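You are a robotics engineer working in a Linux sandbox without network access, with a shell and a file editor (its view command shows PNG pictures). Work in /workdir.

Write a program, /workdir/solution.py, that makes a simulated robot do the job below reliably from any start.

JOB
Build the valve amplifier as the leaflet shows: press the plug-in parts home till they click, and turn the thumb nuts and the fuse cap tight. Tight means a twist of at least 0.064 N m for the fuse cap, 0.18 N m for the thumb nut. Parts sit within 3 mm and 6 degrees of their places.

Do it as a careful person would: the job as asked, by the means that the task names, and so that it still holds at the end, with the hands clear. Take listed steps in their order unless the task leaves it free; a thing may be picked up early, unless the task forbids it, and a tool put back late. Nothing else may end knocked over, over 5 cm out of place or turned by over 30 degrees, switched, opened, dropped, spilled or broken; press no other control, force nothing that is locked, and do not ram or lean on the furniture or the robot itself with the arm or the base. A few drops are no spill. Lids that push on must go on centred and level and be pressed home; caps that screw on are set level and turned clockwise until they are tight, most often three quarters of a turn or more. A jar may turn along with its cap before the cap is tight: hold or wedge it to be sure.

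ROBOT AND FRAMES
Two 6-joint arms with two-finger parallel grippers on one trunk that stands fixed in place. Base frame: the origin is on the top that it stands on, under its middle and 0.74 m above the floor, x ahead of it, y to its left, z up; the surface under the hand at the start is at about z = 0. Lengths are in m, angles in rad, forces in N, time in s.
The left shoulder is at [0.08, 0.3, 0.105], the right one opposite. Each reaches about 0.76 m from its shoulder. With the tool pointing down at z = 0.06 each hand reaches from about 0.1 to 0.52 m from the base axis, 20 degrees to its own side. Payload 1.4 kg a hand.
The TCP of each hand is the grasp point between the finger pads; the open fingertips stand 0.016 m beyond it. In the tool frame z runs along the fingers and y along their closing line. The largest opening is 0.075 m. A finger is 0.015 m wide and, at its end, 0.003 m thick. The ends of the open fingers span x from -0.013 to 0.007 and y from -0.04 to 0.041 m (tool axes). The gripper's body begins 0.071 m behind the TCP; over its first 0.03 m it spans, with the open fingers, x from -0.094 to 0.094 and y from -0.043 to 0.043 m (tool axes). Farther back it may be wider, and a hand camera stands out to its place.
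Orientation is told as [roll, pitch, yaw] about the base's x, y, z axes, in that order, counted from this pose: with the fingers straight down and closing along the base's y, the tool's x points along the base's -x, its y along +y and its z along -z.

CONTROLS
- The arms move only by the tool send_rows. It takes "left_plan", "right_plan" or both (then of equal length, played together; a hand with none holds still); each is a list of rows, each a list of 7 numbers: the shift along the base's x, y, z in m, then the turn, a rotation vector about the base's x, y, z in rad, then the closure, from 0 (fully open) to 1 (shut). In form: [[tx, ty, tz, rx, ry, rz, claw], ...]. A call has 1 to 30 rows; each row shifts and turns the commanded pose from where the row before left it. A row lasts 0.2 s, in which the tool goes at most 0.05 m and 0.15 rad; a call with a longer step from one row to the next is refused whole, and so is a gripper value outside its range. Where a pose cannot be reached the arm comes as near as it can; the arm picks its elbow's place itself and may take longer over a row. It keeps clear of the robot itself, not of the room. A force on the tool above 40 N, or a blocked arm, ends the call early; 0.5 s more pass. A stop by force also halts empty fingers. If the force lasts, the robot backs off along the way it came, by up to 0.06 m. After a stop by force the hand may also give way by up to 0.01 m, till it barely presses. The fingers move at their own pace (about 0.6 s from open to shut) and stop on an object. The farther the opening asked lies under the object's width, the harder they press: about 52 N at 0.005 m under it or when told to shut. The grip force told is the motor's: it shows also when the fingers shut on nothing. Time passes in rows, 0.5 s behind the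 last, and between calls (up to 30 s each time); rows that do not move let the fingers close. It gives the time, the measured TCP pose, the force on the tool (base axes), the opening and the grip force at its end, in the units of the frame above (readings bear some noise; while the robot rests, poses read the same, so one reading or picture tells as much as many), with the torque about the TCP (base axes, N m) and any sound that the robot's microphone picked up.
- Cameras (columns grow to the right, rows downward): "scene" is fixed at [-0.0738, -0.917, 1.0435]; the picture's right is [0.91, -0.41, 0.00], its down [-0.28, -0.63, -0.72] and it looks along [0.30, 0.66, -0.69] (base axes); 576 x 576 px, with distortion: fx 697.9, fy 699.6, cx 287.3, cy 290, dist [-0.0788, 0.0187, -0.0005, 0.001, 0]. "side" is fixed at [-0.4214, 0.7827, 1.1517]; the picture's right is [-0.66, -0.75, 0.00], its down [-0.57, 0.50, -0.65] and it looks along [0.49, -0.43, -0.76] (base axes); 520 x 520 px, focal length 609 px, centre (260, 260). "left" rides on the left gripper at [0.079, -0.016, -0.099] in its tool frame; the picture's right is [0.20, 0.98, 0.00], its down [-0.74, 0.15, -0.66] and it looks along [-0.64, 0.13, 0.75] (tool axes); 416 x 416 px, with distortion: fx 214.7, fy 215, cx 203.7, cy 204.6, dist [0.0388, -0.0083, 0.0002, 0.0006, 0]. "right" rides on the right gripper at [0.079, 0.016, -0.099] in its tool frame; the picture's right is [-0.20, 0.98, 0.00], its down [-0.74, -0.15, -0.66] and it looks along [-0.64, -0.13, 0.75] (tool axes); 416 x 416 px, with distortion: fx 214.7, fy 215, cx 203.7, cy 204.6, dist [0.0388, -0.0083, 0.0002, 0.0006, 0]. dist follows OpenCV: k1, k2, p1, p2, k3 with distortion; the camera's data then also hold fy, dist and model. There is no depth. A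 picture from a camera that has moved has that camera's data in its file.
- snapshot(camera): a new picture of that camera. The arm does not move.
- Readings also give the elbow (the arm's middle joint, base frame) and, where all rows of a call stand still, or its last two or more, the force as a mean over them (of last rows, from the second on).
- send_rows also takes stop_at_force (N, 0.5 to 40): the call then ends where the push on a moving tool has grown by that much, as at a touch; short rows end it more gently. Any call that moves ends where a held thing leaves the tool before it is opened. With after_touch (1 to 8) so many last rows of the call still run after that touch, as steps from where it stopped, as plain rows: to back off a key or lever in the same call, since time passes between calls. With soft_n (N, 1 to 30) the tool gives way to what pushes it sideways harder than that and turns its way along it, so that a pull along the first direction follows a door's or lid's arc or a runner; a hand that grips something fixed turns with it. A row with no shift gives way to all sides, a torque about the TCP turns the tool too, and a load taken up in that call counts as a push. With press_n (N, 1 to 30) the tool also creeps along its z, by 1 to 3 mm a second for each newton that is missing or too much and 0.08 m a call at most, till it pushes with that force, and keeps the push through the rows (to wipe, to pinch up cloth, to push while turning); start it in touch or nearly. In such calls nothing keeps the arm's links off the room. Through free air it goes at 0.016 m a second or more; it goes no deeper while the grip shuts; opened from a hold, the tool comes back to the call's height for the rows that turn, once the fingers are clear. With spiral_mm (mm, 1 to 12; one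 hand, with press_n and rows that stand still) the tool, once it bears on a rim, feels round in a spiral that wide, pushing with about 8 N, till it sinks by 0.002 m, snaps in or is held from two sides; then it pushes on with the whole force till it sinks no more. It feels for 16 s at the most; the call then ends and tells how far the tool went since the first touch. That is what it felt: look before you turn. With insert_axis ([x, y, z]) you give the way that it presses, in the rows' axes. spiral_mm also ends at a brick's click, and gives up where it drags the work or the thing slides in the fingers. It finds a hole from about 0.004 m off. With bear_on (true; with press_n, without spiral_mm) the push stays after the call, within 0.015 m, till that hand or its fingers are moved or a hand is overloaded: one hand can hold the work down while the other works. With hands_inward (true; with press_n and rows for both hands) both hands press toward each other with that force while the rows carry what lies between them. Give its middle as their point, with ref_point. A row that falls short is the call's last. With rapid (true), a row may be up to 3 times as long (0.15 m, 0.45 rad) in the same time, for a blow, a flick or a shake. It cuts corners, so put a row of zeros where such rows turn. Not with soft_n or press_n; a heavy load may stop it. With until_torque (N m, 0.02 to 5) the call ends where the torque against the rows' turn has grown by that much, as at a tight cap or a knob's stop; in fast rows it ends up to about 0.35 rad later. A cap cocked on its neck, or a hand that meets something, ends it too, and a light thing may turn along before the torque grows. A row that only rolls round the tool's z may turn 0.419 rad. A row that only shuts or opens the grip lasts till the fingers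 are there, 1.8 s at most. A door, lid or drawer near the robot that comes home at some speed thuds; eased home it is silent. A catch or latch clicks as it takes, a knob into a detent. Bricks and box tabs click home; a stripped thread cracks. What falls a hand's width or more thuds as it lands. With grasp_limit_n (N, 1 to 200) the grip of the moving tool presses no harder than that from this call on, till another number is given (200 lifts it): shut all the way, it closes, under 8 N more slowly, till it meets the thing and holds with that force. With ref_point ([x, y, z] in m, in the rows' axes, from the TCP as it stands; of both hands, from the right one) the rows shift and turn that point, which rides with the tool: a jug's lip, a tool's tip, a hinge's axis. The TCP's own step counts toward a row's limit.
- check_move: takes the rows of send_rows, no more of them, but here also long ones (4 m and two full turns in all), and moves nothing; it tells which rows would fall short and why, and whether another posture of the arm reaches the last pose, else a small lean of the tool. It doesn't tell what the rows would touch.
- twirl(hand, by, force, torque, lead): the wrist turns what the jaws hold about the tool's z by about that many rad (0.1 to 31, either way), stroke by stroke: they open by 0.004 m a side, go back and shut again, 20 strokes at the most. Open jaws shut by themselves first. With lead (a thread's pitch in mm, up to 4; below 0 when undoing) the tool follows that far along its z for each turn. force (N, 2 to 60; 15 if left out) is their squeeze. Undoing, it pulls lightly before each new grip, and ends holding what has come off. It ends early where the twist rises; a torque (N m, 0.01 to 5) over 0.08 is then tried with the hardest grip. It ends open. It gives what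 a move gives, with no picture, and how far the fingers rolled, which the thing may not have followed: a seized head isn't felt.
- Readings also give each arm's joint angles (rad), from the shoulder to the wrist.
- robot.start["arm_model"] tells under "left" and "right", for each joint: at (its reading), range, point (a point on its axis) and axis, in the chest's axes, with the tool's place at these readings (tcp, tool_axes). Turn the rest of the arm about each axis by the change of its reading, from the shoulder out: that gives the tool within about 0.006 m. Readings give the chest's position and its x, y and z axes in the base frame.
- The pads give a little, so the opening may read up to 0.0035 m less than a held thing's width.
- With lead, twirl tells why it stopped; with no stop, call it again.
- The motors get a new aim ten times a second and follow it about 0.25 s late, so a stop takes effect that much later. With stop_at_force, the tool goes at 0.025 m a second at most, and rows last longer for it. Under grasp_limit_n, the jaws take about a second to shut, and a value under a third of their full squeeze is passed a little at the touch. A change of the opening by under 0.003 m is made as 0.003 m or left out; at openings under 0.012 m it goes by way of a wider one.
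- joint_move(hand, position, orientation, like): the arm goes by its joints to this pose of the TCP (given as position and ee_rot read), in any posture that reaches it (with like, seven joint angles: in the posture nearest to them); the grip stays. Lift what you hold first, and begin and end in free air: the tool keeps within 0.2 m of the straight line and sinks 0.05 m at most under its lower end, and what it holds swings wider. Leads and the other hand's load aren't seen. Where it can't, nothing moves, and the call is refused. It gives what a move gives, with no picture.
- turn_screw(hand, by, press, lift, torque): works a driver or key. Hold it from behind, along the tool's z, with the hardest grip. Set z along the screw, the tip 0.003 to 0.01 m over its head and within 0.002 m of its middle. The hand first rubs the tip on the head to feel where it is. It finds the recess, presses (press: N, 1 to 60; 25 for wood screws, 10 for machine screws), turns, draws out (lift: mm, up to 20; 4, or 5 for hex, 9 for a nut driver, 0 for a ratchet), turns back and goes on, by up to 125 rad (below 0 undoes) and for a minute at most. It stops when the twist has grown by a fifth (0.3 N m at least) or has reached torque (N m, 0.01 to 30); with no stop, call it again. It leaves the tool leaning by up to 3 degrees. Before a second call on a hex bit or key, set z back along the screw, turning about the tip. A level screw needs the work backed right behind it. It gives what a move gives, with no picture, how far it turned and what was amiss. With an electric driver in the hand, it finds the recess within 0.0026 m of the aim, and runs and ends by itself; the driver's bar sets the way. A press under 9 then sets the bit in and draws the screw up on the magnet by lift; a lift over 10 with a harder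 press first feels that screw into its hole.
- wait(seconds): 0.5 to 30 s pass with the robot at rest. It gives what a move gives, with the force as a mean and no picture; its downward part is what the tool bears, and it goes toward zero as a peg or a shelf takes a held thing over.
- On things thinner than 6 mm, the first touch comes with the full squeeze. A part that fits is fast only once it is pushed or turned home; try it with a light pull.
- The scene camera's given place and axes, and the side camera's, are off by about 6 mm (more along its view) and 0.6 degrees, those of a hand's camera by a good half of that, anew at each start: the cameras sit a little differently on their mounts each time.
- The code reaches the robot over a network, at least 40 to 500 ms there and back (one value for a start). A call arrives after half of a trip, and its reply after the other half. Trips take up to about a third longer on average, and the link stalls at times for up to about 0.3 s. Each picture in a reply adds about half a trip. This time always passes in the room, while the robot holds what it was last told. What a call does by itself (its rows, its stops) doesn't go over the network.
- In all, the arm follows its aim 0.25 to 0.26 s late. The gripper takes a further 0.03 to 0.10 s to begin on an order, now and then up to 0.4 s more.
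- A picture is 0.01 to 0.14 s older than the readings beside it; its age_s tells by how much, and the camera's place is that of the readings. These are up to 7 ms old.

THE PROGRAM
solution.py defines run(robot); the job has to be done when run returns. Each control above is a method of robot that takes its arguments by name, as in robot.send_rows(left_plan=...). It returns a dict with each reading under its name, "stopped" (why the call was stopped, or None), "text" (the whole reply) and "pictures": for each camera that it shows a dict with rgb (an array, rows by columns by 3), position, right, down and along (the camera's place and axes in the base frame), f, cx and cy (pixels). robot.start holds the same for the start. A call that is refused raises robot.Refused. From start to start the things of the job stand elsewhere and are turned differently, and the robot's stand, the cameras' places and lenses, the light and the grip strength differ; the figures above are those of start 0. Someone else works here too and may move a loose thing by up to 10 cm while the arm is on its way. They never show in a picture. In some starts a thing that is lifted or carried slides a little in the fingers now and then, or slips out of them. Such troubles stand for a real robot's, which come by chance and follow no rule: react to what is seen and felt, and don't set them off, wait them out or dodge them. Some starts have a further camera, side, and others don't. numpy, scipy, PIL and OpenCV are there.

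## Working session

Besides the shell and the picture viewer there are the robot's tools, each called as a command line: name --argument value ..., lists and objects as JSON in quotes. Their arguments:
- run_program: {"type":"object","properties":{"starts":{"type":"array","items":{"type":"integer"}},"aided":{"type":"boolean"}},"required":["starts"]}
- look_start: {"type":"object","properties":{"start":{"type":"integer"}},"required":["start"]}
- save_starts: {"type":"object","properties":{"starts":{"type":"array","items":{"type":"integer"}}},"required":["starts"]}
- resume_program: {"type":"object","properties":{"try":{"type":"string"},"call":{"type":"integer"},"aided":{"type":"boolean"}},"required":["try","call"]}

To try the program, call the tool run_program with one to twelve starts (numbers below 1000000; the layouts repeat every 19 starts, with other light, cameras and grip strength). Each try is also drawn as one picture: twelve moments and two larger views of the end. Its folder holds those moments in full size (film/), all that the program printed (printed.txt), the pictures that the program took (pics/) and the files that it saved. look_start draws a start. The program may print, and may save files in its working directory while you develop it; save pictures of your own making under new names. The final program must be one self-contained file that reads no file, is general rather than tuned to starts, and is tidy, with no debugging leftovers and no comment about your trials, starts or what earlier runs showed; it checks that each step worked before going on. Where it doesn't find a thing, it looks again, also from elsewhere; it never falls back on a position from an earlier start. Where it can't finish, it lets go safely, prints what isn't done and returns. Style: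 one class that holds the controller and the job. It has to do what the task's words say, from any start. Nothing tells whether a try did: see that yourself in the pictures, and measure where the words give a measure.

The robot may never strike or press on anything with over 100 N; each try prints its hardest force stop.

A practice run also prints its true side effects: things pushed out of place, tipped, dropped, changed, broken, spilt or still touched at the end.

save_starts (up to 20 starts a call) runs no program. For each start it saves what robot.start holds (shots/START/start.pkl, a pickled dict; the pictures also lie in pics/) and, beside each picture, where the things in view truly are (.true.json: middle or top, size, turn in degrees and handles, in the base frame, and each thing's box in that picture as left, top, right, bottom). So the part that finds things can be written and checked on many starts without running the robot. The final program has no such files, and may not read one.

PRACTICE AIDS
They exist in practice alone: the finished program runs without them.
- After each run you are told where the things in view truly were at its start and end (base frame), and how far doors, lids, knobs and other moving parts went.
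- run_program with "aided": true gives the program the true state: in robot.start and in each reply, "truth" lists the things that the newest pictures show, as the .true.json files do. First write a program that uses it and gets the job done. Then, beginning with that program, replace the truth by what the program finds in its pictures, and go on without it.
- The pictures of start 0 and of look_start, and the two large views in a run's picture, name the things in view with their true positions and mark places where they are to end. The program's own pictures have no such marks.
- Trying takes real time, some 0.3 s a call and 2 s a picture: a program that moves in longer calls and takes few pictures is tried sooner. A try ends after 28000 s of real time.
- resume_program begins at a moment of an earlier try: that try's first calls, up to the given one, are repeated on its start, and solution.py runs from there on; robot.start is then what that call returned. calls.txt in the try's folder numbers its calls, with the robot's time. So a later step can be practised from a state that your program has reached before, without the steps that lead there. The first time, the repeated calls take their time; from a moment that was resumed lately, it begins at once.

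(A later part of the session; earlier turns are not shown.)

```bash
cd /workdir && ls && wc -l src/* dev/* 2>/dev/null; cat build.sh; cat dev/xlib.py
```

```text
build.sh
dev
lg.sh
pics
runs
shots
solution.py
src
start0
v
      14 src/00_head.py
     170 src/10_geometry.py
     176 src/20_things.py
     238 src/30_vision.py
     218 src/35_find.py
     219 src/40_plan.py
     300 src/50_control.py
     159 src/55_find.py
     246 src/60_handle.py
     204 src/70_fit.py
      72 src/80_job.py
      32 dev/ba0.py
      27 dev/ba1.py
      21 dev/ba2.py
       0 dev/cal16.pkl
       3 dev/cal17.pkl
       0 dev/cal18.pkl
      82 dev/devlib.py
      22 dev/e1.py
      31 dev/e2.py
      60 dev/e3.py
       8 dev/ed.py
      22 dev/f1.py
      26 dev/f2.py
      27 dev/f3.py
       6 dev/f3.sh
      18 dev/f4.py
       7 dev/f4b.py
      14 dev/f5.py
      14 dev/f6.py
      19 dev/geo.py
      46 dev/hull.py
  160812 dev/hullv.pkl
      44 dev/kin1.py
      58 dev/kin2.py
      33 dev/kin3.py
      41 dev/kin4.py
      70 dev/lib0.py
      38 dev/m1.py
       3 dev/m1.sh
       5 dev/m2.py
      15 dev/m3.py
      43 dev/mock.py
       9 dev/mosaic.py
       1 dev/occ.npy
      18 dev/poses18.pkl
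      56 dev/poses18b.pkl
      11 dev/sheet.py
       0 dev/states
      11 dev/t1.py
      15 dev/t2.py
      17 dev/t3.py
      12 dev/t4.py
      43 dev/use.py
      84 dev/views.pkl
     108 dev/vis0.py
       9 dev/x1.py
      15 dev/x10.py
      34 dev/x11.py
       4 dev/x12.py
      15 dev/x13.py
      16 dev/x14.py
      22 dev/x2.py
      17 dev/x3.py
      24 dev/x4.py
      14 dev/x5.py
      17 dev/x6.py
      32 dev/x7.py
      11 dev/x8.py
      12 dev/x9.py
     107 dev/xlib.py
      15 dev/zoom.py
  164412 total
#!/bin/bash
# usage: build.sh [experiment files]
cd /workdir
if [ -z "$1" ]; then cat src/*.py > solution.py; else cat src/*.py dev/devlib.py "$@" > solution.py; fi
python3 -c "import ast;ast.parse(open('/workdir/solution.py').read())" && wc -l solution.py
NAMES={'ceramic fuse':'fuse','output transformer':'transformer','valve guard':'guard','rectifier valve':'rectifier','screening can':'can','fluted knob':'knob','thumb nut':'nut'}
def truth_things(b,start):
    tr=json.load(open(f'/workdir/shots/{start}/pics/000_scene.true.json'))['things']; c=tr[0]
    F=b.chassis.T@inverse(planar(*c['centre'][:2],c['yaw']*DEG)); b.F=F; out=[]
    for t in tr[1:]:
        k=NAMES.get(t['name'],t['name']); s=SHAPES[k]
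        T=pose(None,t['centre'])@turn(Z,t['yaw']*DEG)
        if t['tilt']>45: T=T@turn(Y,np.pi/2)
        out.append(thing(k,F@T@shift(*-s.middle)))
    return out
def truth_of(b,kind,near):
    L=[t for t in (b.truth or []) if NAMES.get(t['name'],t['name'])==kind]
    if not L: return None
    t=min(L,key=lambda t:np.linalg.norm(apply(b.F,t['centre'])-near)); c=b.truth[0]
    C=inverse(planar(*c['centre'][:2],c['yaw']*DEG)) if 'chassis' in c['name'] else inverse(b.chassis.T)@b.F
    return 'truth in chassis',apply(C,t['centre'])*1e3,'world',apply(b.F,t['centre'])*1e3,'tilt',t['tilt'],'yaw',t['yaw'],t.get('foot_top_z')
def rolls(T,h,n=24,tilts=(0,)):
    return np.array([T@turn(Z,a)@shift(z=h)@turn(Y,t*DEG)@DOWN for t in tilts for a in np.arange(n)*2*np.pi/n])
def choose(b,hand,poses,lift,width,skip,rollpref=0):
    steps=np.array([[shift(z=z)@T for z in np.linspace(.005,lift,4)] for T in poses]); q=b.reach(hand,steps)
    gap=b.clearance(hand,q,b.surroundings(skip),width,None,b.balls(OTHER[hand])).min(1)
    sc=np.minimum(gap,.012)+.004*np.minimum(joint_margin(q).min(1),.2)-.001*abs(np.nan_to_num(q[:,0,5])-rollpref)
    k=int(np.argmax(sc))
    if gap[k]<.001: raise RuntimeError('no grasp')
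    return poses[k]
def st(b,hand,tag,T=None):
    a=b.arms[hand]; r=b.reply
    log(tag,'n',b.robot.n,'tool',mm(inverse(b.chassis.T)@b.tool(hand)) if T is None else ('err',tw(inverse(T)@b.tool(hand))),'F',a.force,'M',np.round(a.torque*100),'w %.1f'%(a.width*1e3),'g',r[hand+'_grip_force'],
        [l[:250] for l in r['text'].split('\n') if not l.startswith(('left','right','chest','t:'))] or '')
def pick_up(b,hand,it,h,force,lift=.06,w=None):
    b.tag='pick '+it.kind; w=w or min(OPEN,2*it.shape.half[0]+.025)
    G=choose(b,hand,rolls(it.T,h),lift,w,[it]); b.arms[hand].claw=1-w/OPEN
    b.travel(hand,b.reach(hand,shift(z=lift)@G),rest=2); v=b.look(hand)
    f=fit_edges(it,[v],b.about(it),it.T,[0,0,0,.005,.005,.001],(10,6,3,2)); log('fit',it.kind,tw(f.motion),'%.2f'%f.share,f.count)
    G=f.T@inverse(it.T)@G; it.T=f.T
    b.glide(hand,G,rest=1); st(b,hand,'at',G); b.settle(hand,G); st(b,hand,'settled',G); b.look(hand)
    b.set_fingers(hand,0,grasp_limit_n=force); st(b,hand,'shut',G); a=b.arms[hand]; a.load=it; a.grip=inverse(b.tool(hand))@it.T; log('grip',tw(a.grip@inverse(DOWN@shift(z=-h))))
    a.grip=DOWN@shift(z=-h); b.glide(hand,shift(z=lift)@G,rest=2); st(b,hand,'lifted'); in_hand(b,hand)
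    if b.reply['stopped']: raise RuntimeError('lost')
def in_hand(b,hand,v=None):
    a=b.arms[hand]; v=v or b.look(hand); T=b.tool(hand)
    f=fit_edges(a.load,[v],b.about(a.load),T,[.01,.03,0,.002,.001,.001],(8,5,3,2)); log('in hand',tw(f.motion),'%.2f'%f.share,f.count,'model',apply(inverse(b.chassis.T),centre(a.load))*1e3,'world',centre(a.load)*1e3,truth_of(b,a.load.kind,centre(a.load)))
    return f
def sight(b,hand):
    v=b.look(hand); f=fit_edges(b.chassis,[v],b.about(b.chassis),v.T,[.01]*3+[.002]*3,(5,3,2,2)); a=b.arms[hand]
    M=b.chassis.T@inverse(f.T); T=b.tool(hand); log('sight',tw(inverse(T)@M@T),'%.2f'%f.share,f.count); a.trim=M@a.trim; v.T=M@v.T; b.read(b.reply); return v
def hover(b,hand,S,up,rollpref=0):
    a=b.arms[hand]; it=a.load; b.tag='place '+it.kind; h=a.grip[2,3]
    G=choose(b,hand,rolls(S,h),up,a.width+.012,[it],rollpref); b.travel(hand,b.reach(hand,shift(z=up+.008)@G)); b.glide(hand,shift(z=up)@G,rest=2)
    in_hand(b,hand,sight(b,hand)); b.settle(hand,shift(z=up)@G); st(b,hand,'hover',shift(z=up)@G); return G
def let_go(b,hand,up=.035):
    a=b.arms[hand]; it=a.load; b.set_fingers(hand,min(OPEN,a.width+.014)); a.load=None; st(b,hand,'opened')
    T=shift(z=up)@b.tool(hand); b.glide(hand,T,rest=2); st(b,hand,'away',T); b.look(hand); log(truth_of(b,it.kind,centre(it))); a.trim=np.eye(4)
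def find(b,kind,k=0): return [t for t in b.things if t.kind==kind][k]
def spot(b,x,y,z): return b.chassis.T@shift(x*MM,y*MM,z*MM)
def lying(b,start):
    P=truth_things(b,start)
    for t in P:
        if abs(t.T[2,2])<.5:
            c=centre(t); ax=t.T[:3,2]
            if 'valve' in t.kind: ax=-t.T[:3,1]
            if t.kind=='capacitor': ax=-ax
            t.T=along(ax,c,Z)@shift(*-t.shape.middle)
    return P
def near(b,kind,x,y): return min([t for t in b.things if t.kind==kind],key=lambda t:np.hypot(*(centre(t)[:2]-[x,y])))
def place_of(b,kind,k): return b.chassis.T@shift(*PARTS[kind].places[k])

def setup16(b):
    b.restore('/workdir/runs/006_start16/state_cal.pkl'); b.things+=lying(b,16)
    b.things+=[thing('leaflet',shift(.58,-.07,0)@turn(Y,.4)),thing('rack',planar(.3475,.245,np.pi/2))]
def scan(b,h,P,span=4,step=.8):
    a=b.arms[h]; K=PARTS[a.load.kind]; b.check_load(h,b.sight(h)); b.glide(h,b.aim_at(h,shift(z=K.entry+.004)@P),rest=1); b.check_load(h,b.sight(h)); b.trace(h,'above',P)
    T0=b.aim_at(h,shift(z=K.entry+.004)@P); c=np.zeros(3); last=None
    for ax in (0,1):
        u=unit(T0[:3,ax]*[1,1,0]); res=[]; good=[]
        for d in np.arange(-span,span+.01,step):
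            T=shift(*(c+u*d*MM))@T0; b.glide(h,T,rest=1); b.settle(h,T,a.grip[2,3],.4*MM,1); p0=(a.load.T-P)[:3,3]
            b.glide(h,shift(z=-.008)@b.tool(h),pace=.15,rest=1,touch=True); p=(a.load.T-P)[:3,3]; dz=(b.height(h)-K.entry)*1e3
            res.append('%.1f,%.1f:%.1f'%(p0@u*1e3,p0@np.cross(Z,u)*1e3,dz)); good.append((dz,p0@u))
            b.glide(h,shift(z=K.entry+.004-b.height(h))@b.tool(h))
        log('scan',ax,' '.join(res)); g=np.array(good); m=g[:,0]<g[:,0].min()+1.2; c=c+u*g[m,1].mean()
    T=shift(*c)@T0; b.glide(h,T,rest=1); b.settle(h,T,a.grip[2,3],.4*MM,2); b.look(h); b.trace(h,'best',P)
def press_test(b,h,P,zs=(3,1,-2,-5,-8,-11)):
    a=b.arms[h]; it=a.load; K=PARTS[it.kind]; T=shift(z=-b.height(h))@b.tool(h)
    for z in zs:
        ok=b.glide(h,shift(z=K.seat+z*MM)@T,pace=.2,rest=2,touch=True); b.trace(h,'press %.0f'%z,P)
        if not ok or 'heard' in b.reply['text']: break
    b.glide(h,shift(z=b.height(h))@T,rest=1); b.let_go(h,shift(z=.05)@b.tool(h)); b.look(h); log(truth_of(b,it.kind,centre(it))); a.trim=np.eye(4)
def sweep(b,h,G,a0,a1,z0,z1,**kw):
    n=int(abs(a1-a0)/.15)+1
    P=np.array([shift(z=z0+(z1-z0)*k/n)@G@turn(Z,a0+(a1-a0)*k/n) for k in range(1,n+1)]); q=b.reach(h,P); assert (joint_margin(q-b.arms[h].model.zero)>0).all(),q
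    r=b.drive(h,q,**kw); return r
def tr(b,h,it): b.look(h); t=truth_of(b,it.kind,centre(it)); log('   ',t and (t[1],t[5],t[7],t[8]))
import os
def start_no(): 
    c=os.getcwd(); return int(c.split('start')[-1]) if 'start' in c else int(os.environ.get('ST',0))
def setF(b,robot):
    c=(robot.start.get('truth') or [None])[0]
    if c: b.F=b.chassis.T@inverse(planar(*c['centre'][:2],c['yaw']*DEG))
def step(b,kind,k):
    log('=====',kind,k,'t',b.reply['t']); b.tag=kind; b.checkpoint('%s%d'%(kind.replace(' ',''),k))
    try: b.do_step(kind,k)
    except RuntimeError as e:
        log('TROUBLE',e); print(kind,k,e)
        if 'where it was' not in str(e): raise
        b.do_step(kind,k)
    if hasattr(b,'F'): tr(b,min(HANDS,key=lambda h:np.linalg.norm(b.tool(h)[:3,3]-centre(b.fitted[kind,k]))),b.fitted[kind,k])
```

```bash
cd /workdir && cat src/00_head* src/10_geometry* src/20_things*
```

```text
"""Builds the valve amplifier of the leaflet with two arms."""
import functools
import itertools
import math
from types import SimpleNamespace as Record

import cv2
import numpy as np
from scipy.spatial.distance import cdist
from scipy.spatial.transform import Rotation

MM = .001
DEG = math.pi / 180

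# ---------------------------------------------------------------- rigid motions

X, Y, Z = np.eye(3)


def pose(R=None, p=(0, 0, 0)):
    T = np.eye(4)
    if R is not None:
        T[:3, :3] = R
    T[:3, 3] = p
    return T


def shift(x=0., y=0., z=0.):
    return pose(None, (x, y, z))


def turn(axis, angle):
    return pose(cv2.Rodrigues(np.asarray(axis, float) * angle)[0])


def inverse(T):
    return pose(T[:3, :3].T, -T[:3, :3].T @ T[:3, 3])


def from_twist(d):
    """Pose from a rotation vector and a shift."""
    return pose(cv2.Rodrigues(np.array(d[:3], float))[0], d[3:])


def to_twist(T):
    return np.r_[Rotation.from_matrix(T[:3, :3]).as_rotvec(), T[:3, 3]]


def apply(T, points):
    return np.asarray(points) @ T[:3, :3].T + T[:3, 3]


def unit(v):
    return v / (np.linalg.norm(v, axis=-1, keepdims=True) + 1e-12)


def along(axis, origin, side=X):
    """Pose at origin whose z is axis and whose x lies as near to side as it can."""
    z = unit(np.asarray(axis, float))
    y = np.cross(z, side)
    y = unit(y if np.linalg.norm(y) > .05 else np.cross(z, np.roll(side, 1)))
    return pose(np.c_[np.cross(y, z), y, z], origin)


def planar(x, y, yaw):
    return shift(x, y) @ turn(Z, yaw)


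def angle_between(a, b):
    return math.acos(np.clip(unit(a) @ unit(b), -1, 1))


# ---------------------------------------------------------------- the arms

HANDS = ("left", "right")
OTHER = {"left": "right", "right": "left"}
SIDE = {"left": 1, "right": -1}
ROOT = {hand: np.array([.06, .3 * SIDE[hand], .105]) for hand in HANDS}
DOWN = pose(np.diag([-1., 1, -1]))      # the tool, fingers down, at no roll, pitch or yaw
UPPER_ARM, FOREARM, WRIST, CRANK = .264, .2522, .0737, .2402
TCP = shift(.044, 0, .1666)             # seen from the last joint
OPEN = .075
LIFT = .025                             # how far a part is lifted straight off what it lies on
# Joints: base turn, shoulder, elbow, wrist pitch, wrist swing, roll.
JOINT_AXES = np.array([Z, Y, Y, Y, -X, Z])
JOINT_STEPS = np.array([[0, 0, 0], [.02, 0, 0], [0, 0, UPPER_ARM], [0, 0, FOREARM],
                        [0, 0, WRIST], [0, 0, 0]])
JOINT_ZERO = np.array([0, 0, -CRANK, CRANK, 0, 0])
LOWER = np.array([-2.3, -1.2, .45, -1.5, -1.3, -2.02])
UPPER = np.array([2.3, 1.9, 2.95, 1.52, 1.3, 2.02])
BACKLASH = np.array([1.7, .6, 0, 0, 1.2, .6]) * 1e-3
CROSS = np.array([np.cross(np.eye(3), axis) for axis in JOINT_AXES])


def link_frames(root, q):
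    """Frames of the six links and of the tool for joint angles q (..., 6)."""
    angle = (np.asarray(q) + JOINT_ZERO)[..., None, None]
    steps = np.zeros(angle.shape[:-2] + (4, 4))
    steps[..., :3, :3] = np.eye(3) + np.sin(angle) * CROSS + (1 - np.cos(angle)) * (CROSS @ CROSS)
    steps[..., :3, 3] = JOINT_STEPS
    steps[..., 3, 3] = 1
    frames = [root @ steps[..., 0, :, :]]
    for j in range(1, 6):
        frames.append(frames[-1] @ steps[..., j, :, :])
    return np.stack(frames + [frames[-1] @ TCP], -3)


def joint_angles(root, T):
    """Elbow-up joint angles for tool poses T (..., 4, 4); NaN where out of reach."""
    T = inverse(root) @ T @ inverse(TCP)
    w, tool_x, tool_z = T[..., :3, 3], T[..., :3, 0], T[..., :3, 2]
    base = np.arctan2(w[..., 1], w[..., 0])
    out = np.stack([np.cos(base), np.sin(base), 0 * base], -1)
    left = np.cross(Z, out)
    swing = np.arcsin(np.clip((tool_z * left).sum(-1), -1, 1))
    pitch = np.arctan2((tool_z * out).sum(-1), tool_z[..., 2]) % (2 * np.pi)
    a = np.hypot(w[..., 0], w[..., 1]) - .02 - WRIST * np.sin(pitch)
    b = w[..., 2] - WRIST * np.cos(pitch)
    c = (a * a + b * b - UPPER_ARM ** 2 - FOREARM ** 2) / (2 * UPPER_ARM * FOREARM)
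    bend = np.arccos(np.where(abs(c) <= 1, c, np.nan))
    shoulder = np.arctan2(a, b) - np.arctan2(FOREARM * np.sin(bend), UPPER_ARM + FOREARM * c)
    zero_x = out * np.cos(pitch)[..., None] - Z * np.sin(pitch)[..., None]
    roll = np.arctan2((tool_x * np.cross(tool_z, zero_x)).sum(-1), (tool_x * zero_x).sum(-1))
    return np.stack([base, shoulder, bend + CRANK, pitch - shoulder - bend - CRANK, swing, roll], -1)


def joint_lines(frames):
    """Direction of, and a point on, each joint's axis."""
    return np.einsum("...jab,jb->...ja", frames[..., :6, :3, :3], JOINT_AXES), frames[..., :6, :3, 3]


def gravity_load(root, q):
    """Moment of the hand's weight about each joint, per newton."""
    frames = link_frames(root, q)
    axes, points = joint_lines(frames)
    middle = frames[..., 5, :3, 3] + .04 * frames[..., 5, :3, 2]
    return (axes * np.cross(middle[..., None, :] - points, -Z)).sum(-1)


def joint_margin(q):
    """How far the nearest joint is from its limit; negative beyond it or out of reach."""
    return np.nan_to_num(np.minimum(q - LOWER, UPPER - q).min(-1), nan=-1)


# The robot as balls: rows of x, y, z, radius in mm.
FINGER_SECTIONS = [(13, -5, 5, 3.4), (7, -11, 6, 4.5), (0, -17, 6, 6), (-8, -25, 7, 8),  # z, x from,
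                   (-17, -34, 7, 10.5), (-28, -45, 8, 14), (-41, -60, 9, 20), (-57, -94, 10, 26)]  # to, thickness


def finger_balls():
    balls = []
    for z, x0, x1, thick in FINGER_SECTIONS:
        count = int(np.clip((x1 - x0) / thick + 1, 3, 6))
        balls += [(x, thick / 2, z, thick / 2 + .5) for x in np.linspace(x0 + thick / 2, x1 - thick / 2, count)]
    return np.array(balls) * MM


def hand_balls(hand):
    y = -16 * SIDE[hand]
    palm = [(x, side, -80, 17) for x in (-80, -55, -30, -5) for side in (-29, 0, 29)]
    motor = [(-44, 0, z, 33) for z in (-105, -135, -165)] + [(-78, side, -102, 18) for side in (-15, 15)]
    camera = [(88, y, -106, 25)] + [(x, y * (x + 44) / 127, -134 + (x + 44) * .22, 12) for x in (0, 20, 40, 60)]
    return np.array(palm + motor + camera) * MM


FINGER_BALLS = finger_balls()
HAND_BALLS = {hand: hand_balls(hand) for hand in HANDS}
LINK_BALLS = np.array([  # link, then a ball in its frame
    (0, 0, 0, -70, 48), (0, 10, 0, -35, 48), (1, 0, 0, 0, 52), (1, 0, 0, 50, 44), (1, 0, 0, 95, 40),
    (1, 0, 0, 135, 40), (1, 0, 0, 175, 40), (1, 0, 0, 215, 46), (2, 0, 0, 0, 56), (2, -50, 0, 10, 46),
    (2, -50, 0, 55, 46), (2, -40, 0, 95, 42), (2, -30, 0, 135, 40), (2, -18, 0, 175, 40), (2, -5, 0, 215, 40),
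    (3, 0, 0, 0, 46), (3, -25, 0, 35, 38), (3, -62, 0, 74, 42)])


def robot_balls(hand, frames, width, load=None):
    """Centres (..., n, 3) and radii of the balls of an arm: links, hand, fingers, then the load."""
    finger = FINGER_BALLS + [0, width / 2, 0, 0]
    tool = np.vstack([HAND_BALLS[hand], finger, finger * [1, -1, 1, 1]] + ([] if load is None else [load]))
    links = frames[..., LINK_BALLS[:, 0], :3, :]
    on_links = np.einsum("...nab,nb->...na", links[..., :3], LINK_BALLS[:, 1:4] * MM) + links[..., 3]
    on_tool = tool[:, :3] @ np.swapaxes(frames[..., 6, :3, :3], -1, -2) + frames[..., 6, None, :3, 3]
    return np.concatenate([on_links, on_tool], -2), np.r_[LINK_BALLS[:, 4] * MM, tool[:, 3]]



# ---------------------------------------------------------------- the things

COLOURS = dict(  # of the ends or the top, and of the sides
    mat=[(65, 90, 105)] * 2, plate=[(160, 150, 130)] * 2, red=[(95, 30, 25), (60, 22, 26)],
    white=[(215, 205, 175), (135, 125, 100)], brass=[(140, 120, 55), (105, 88, 38)],
    copper=[(170, 125, 50), (130, 92, 35)], steel=[(150, 140, 120), (115, 107, 90)],
    brown=[(60, 45, 33), (38, 32, 25)], black=[(36, 36, 31), (22, 22, 19)], gold=[(125, 100, 40), (62, 56, 29)],
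    cream=[(155, 153, 125), (85, 88, 75)], scarlet=[(110, 40, 33), (50, 23, 25)], blue=[(32, 54, 98)] * 2,
    grey=[(46, 60, 67)] * 2, core=[(52, 53, 45)] * 2, pins=[(63, 68, 65)] * 2, tin=[(102, 104, 92)] * 2,
    orange=[(160, 90, 55), (110, 58, 35)], wood=[(150, 110, 60), (90, 66, 38)], paper=[(185, 175, 150)] * 2)


def shape(tubes=(), boxes=(), spacing=2):
    """A thing as tubes (x, y, inner and outer radius, foot, top, colour) and boxes (corner, corner, colour) in mm.

    Tubes of glass are solid but do not show.
    """
    shows = np.array([item[-1] != "glass" for item in tubes], bool)
    colours = [COLOURS[item[-1]] for item in list(tubes) + list(boxes) if item[-1] != "glass"]
    tubes = np.array([item[:6] for item in tubes], float).reshape(-1, 6) * MM
    boxes = np.array([item[:2] for item in boxes], float).reshape(-1, 2, 3) * MM
    corners = [(x + s * r, y + s * r, z) for x, y, _, r, z0, z1 in tubes for s, z in ((-1, z0), (1, z1))]
    corners = np.vstack([np.reshape(corners, (-1, 3)), boxes.reshape(-1, 3)])
    low, high = corners.min(0), corners.max(0)
    return Record(solid=tubes, tubes=tubes[shows], boxes=boxes, colours=np.array(colours, float), spacing=spacing * MM,
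                  middle=(low + high) / 2, half=(high - low) / 2)


def turned(*rings):
    """A round part from rings (inner and outer radius, foot, top, colour); its z points up once it is fitted."""
    return shape([(0, 0) + ring for ring in rings])


def valve(length):
    return turned((0, 6.5, 0, 13.5, "pins"), (0, 10.7, 7, length - 7, "glass"), (0, 7, length - 7, length, "glass"),
                  (0, 8.2, 13.5, length - 10, "core"), (0, 5.5, length - 10, length - 7, "core"))


PLATE = 52
BOTH = (-1, 1)
CHASSIS = shape(
    [tube for s in BOTH for tube in (
        (s * 88, -45, 0, 13.3, PLATE, 59, "white"), (s * 29.3, -45, 0, 13.3, PLATE, 59, "white"),
        (s * 62.2, 11.4, 18, 20, PLATE, 60.5, "brass"), (s * 118.4, 75.6, 0, 2.9, PLATE, 103.4, "steel"),
        (s * 145.4, -45, 0, 5, PLATE, 89, "copper"), (s * 145.4, -45, 0, 3, 89, 103, "steel"),
        (s * 58.1, -91.9, 0, 3, PLATE, 65.2, "steel"))]
    + [(0, 11.4, 9.4, 16.9, PLATE, 62.9, "brown"), (-135.2, 11.4, 0, 6.7, PLATE, 71.8, "black")],
    [((-157.4, -107.2, PLATE - .1), (157.4, 107.2, PLATE), "plate"), ((-165, -115, 12), (165, 115, 48.5), "red"),
     ((-43.8, 49.4, PLATE), (43.8, 105.4, 108.5), "black")], spacing=4.5)

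WELLS = [(-65, -30, 9.7), (0, -30, 7.4), (0, 30, 7.4), (65, -30, 7.4), (65, 30, 7.4)]
FUSE_IN_RACK = shift(-.065, .03, .008)
CRADLE = .014                                   # the height at which the guard lies on it
LEAFLET_LEAN = turn(Y, 30 * DEG)
TABLE = np.array([(-.09, -.65), (.8, .65)])     # about its middle

SHAPES = {
    "chassis": CHASSIS,
    "transformer": turned((3.4, 28, 0, 13, "black"), (3.4, 28, 13, 28.5, "gold"), (3.4, 28, 28.5, 42, "black")),
    "nut": turned((3.3, 7, 0, 3.5, "gold"), (3.3, 12.6, 3.5, 14, "gold"), (0, 3.3, 13.5, 13.6, "black")),
    "fuse": turned((0, 3, 0, 32, "cream")),
    "fuse cap": turned((0, 11.2, 0, 23.5, "scarlet")),
    "rectifier": turned((0, 9, 0, 11, "core"), (0, 16, 11, 27, "brown"), (0, 14.8, 27, 80, "glass"), (0, 9, 80, 88, "glass"),
                        (0, 10.5, 27, 79, "core"), (0, 7, 79, 82, "core")),
    "capacitor": turned((0, 17, 0, 11, "blue"), (0, 17.6, 11, 51.8, "blue"), (0, 13.5, 51.8, 52, "grey")),
    "input valve": valve(54),
    "output valve": valve(77),
    "can": turned((12, 13.5, 0, 49, "tin"), (6, 13.5, 49, 50, "tin"), (0, 12, 1, 48.5, "black")),
    "guard": shape([], [((-158, -23, 0), (158, 23, 5), "orange")], spacing=4),
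    "knob": turned((0, 13.7, 0, 17.5, "cream"), (0, 12.5, 17.5, 19, "cream"), (0, 8.8, 19, 19.2, "gold")),
    "rack": shape([(x, y, 0, r, 18, 18.1, "brown") for x, y, r in WELLS] + [(-65, 30, 4, 9.7, 18, 24, "wood")],
                  [((-95, -60, 0), (95, 60, 18), "wood")], spacing=4),
    "cradle": shape([], [((-65, -20, 0), (65, 20, 14), "wood")] + [((x - 6, y - 4, 0), (x + 6, y + 4, 22), "wood")
                                                                  for x in (-58, 58) for y in (-28, 28)]),
    "leaflet": shape([], [((0, -210, 0), (175, 210, 297), "paper")], spacing=8),
    "stand": shape([(0, 0, 0, 52, 0, 45, "black"), (0, 0, 0, 40, 45, 110, "black"), (-22, 0, 0, 38, 110, 200, "black"),
                    (-65, 0, 0, 45, 200, 330, "black"), (-140, 0, 0, 75, 330, 900, "black")],
                   [((16, y - 104, 0), (104, y + 104, 4), "black") for y in (-300, 300)]),
    "room": shape([], [((800, -900, 0), (900, 900, 900), "paper")] + [((-400, y - 50, 0), (900, y + 50, 900), "paper")
                                                                      for y in (-840, 840)]),
}


def part(width, hold, heights, sweep, places, fix=None, inset=0, glass=False, over=0):
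    """How a part is fitted, in mm: its width; the TCP's height over its foot; the heights at which its foot meets its
    place, comes to rest, and is home; how far it is slid about to find the way in; its places on the chassis; and what
    makes it fast. A long part is taken off the mat at inset from its foot. What stands higher than the place is passed at over.
    """
    entry, rest, seat = np.array(heights) * MM
    return Record(width=width * MM, hold=hold * MM, entry=entry, rest=rest, seat=seat, sweep=sweep * MM,
                  places=np.array(places) * MM, fix=fix, inset=inset * MM, glass=glass, over=max(over * MM, entry))


def pair(x, y):
    return [(x, y), (-x, y)]


PARTS = {
    "transformer": part(56, 23, (106, 52, 52), 2.5, pair(118.4, 75.6)),
    "nut": part(25, 19, (106, 100, 94), 2.5, pair(118.4, 75.6) + pair(145.4, -45), "screw"),
    "fuse": part(6, 38, (71.8, 52, 52), 2.5, [(-135.2, 11.4)]),
    "fuse cap": part(22, 24, (72.5, 67, 64), 3, [(-135.2, 11.4)], "screw"),
    "rectifier": part(29.5, 48, (62.9, 53, 52), 3, [(0, 11.4)], "press", 19, True),
    "capacitor": part(35, 42, (60.5, 53, 52), 3, pair(62.2, 11.4), "press", 15),
    "input valve": part(21, 41, (59, 54, 53), 4, pair(29.3, -45), "press", 14, True),
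    "output valve": part(21, 44, (59, 54, 53), 4, pair(88, -45), "press", 14, True),
    "can": part(26.5, 41, (107, 59, 59), 2, pair(29.3, -45), "press", 13),
    "guard": part(46, 9, (109.5, 89, 89), 2.5, [(0, -45)], over=131),
    "knob": part(27, 21, (65.2, 54, 53), 3, pair(58.1, -91.9), "press"),
}
THREADS = {"nut": Record(pitch=MM, squeeze=45, torque=.25), "fuse cap": Record(pitch=MM, squeeze=30, torque=.12)}
ROUND = [kind for kind in PARTS if kind not in ("fuse", "guard")]      # the parts that stand or lie on the mat
STEPS = [(kind, number) for kind in PARTS for number in range(min(len(PARTS[kind].places), 2))]
STEPS[-2:-2] = [("nut", 2), ("nut", 3)]


def thing(kind, T):
    return Record(kind=kind, shape=SHAPES[kind], T=T, fitted=False, known_end=False, gain=0., rivals=[])


def centre(item):
    return apply(item.T, item.shape.middle)


def lies(item):
    return abs(item.T[2, 2]) < .7


def clearing(kind):
    """How far the hand has to rise to be clear of a part that it has fitted."""
    return max(2 * SHAPES[kind].middle[2] - PARTS[kind].hold, 0) + .028


def solids_of(things):
    """Things as rounded boxes: the motion into each one's frame, its half sizes and its corner radius."""
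    frames, sizes = [], []
    for item in things:
        into = inverse(item.T)
        for x, y, _, r, z0, z1 in item.shape.solid:
            frames.append(shift(-x, -y, -(z0 + z1) / 2) @ into)
            sizes.append((r, r, (z1 - z0) / 2, r))
        for low, high in item.shape.boxes:
            frames.append(shift(*-(low + high) / 2) @ into)
            sizes.append((*(high - low) / 2, 0))
    return Record(frames=np.reshape(frames, (-1, 4, 4)), sizes=np.reshape(sizes, (-1, 4)))


def gap_to_solids(centres, radii, solids, far=.05):
    """Distance of each ball from the nearest solid, up to far."""
    flat, radii = centres.reshape(-1, 3), np.broadcast_to(radii, centres.shape[:-1]).ravel()
    gap = np.full(len(flat), far)
    if len(solids.sizes):
        middles = -np.einsum("nba,nb->na", solids.frames[:, :3, :3], solids.frames[:, :3, 3])
        ball, solid = np.nonzero(cdist(flat, middles) - np.linalg.norm(solids.sizes[:, :3], axis=1) < (far + radii)[:, None])
        frames, sizes = solids.frames[solid], solids.sizes[solid]
        out = abs(np.einsum("nab,nb->na", frames[:, :3, :3], flat[ball]) + frames[:, :3, 3]) - sizes[:, :3]
        side = np.hypot(*np.maximum(out[:, :2] + sizes[:, 3:], 0).T) - sizes[:, 3]
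        np.minimum.at(gap, ball, np.hypot(np.maximum(side, 0), np.maximum(out[:, 2], 0)) - radii[ball])
    return gap.reshape(centres.shape[:-1])


def balls_of(item):
    """Balls (x, y, z, radius) that fill a part, in its own frame."""
    balls = []
    for _, _, _, r, z0, z1 in item.shape.solid:
        small = min(r, max((z1 - z0) / 2, 3 * MM))
        ring = [(0, 0)] if small > .7 * r else [((r - small) * math.cos(a), (r - small) * math.sin(a))
                                                for a in np.arange(8) * np.pi / 4]
        count = int(max(z1 - z0 - 2 * small, 0) / small + 1.9)
        balls += [(x, y, z, small) for x, y in ring for z in np.linspace(z0 + small, z1 - small, count)]
    for low, high in item.shape.boxes:
        balls += [(x, y, (low[2] + high[2]) / 2, 5 * MM) for x in np.linspace(low[0] + 4 * MM, high[0] - 4 * MM, 22)
                  for y in (low[1] + 4 * MM, high[1] - 4 * MM)]
    return np.array(balls)
```

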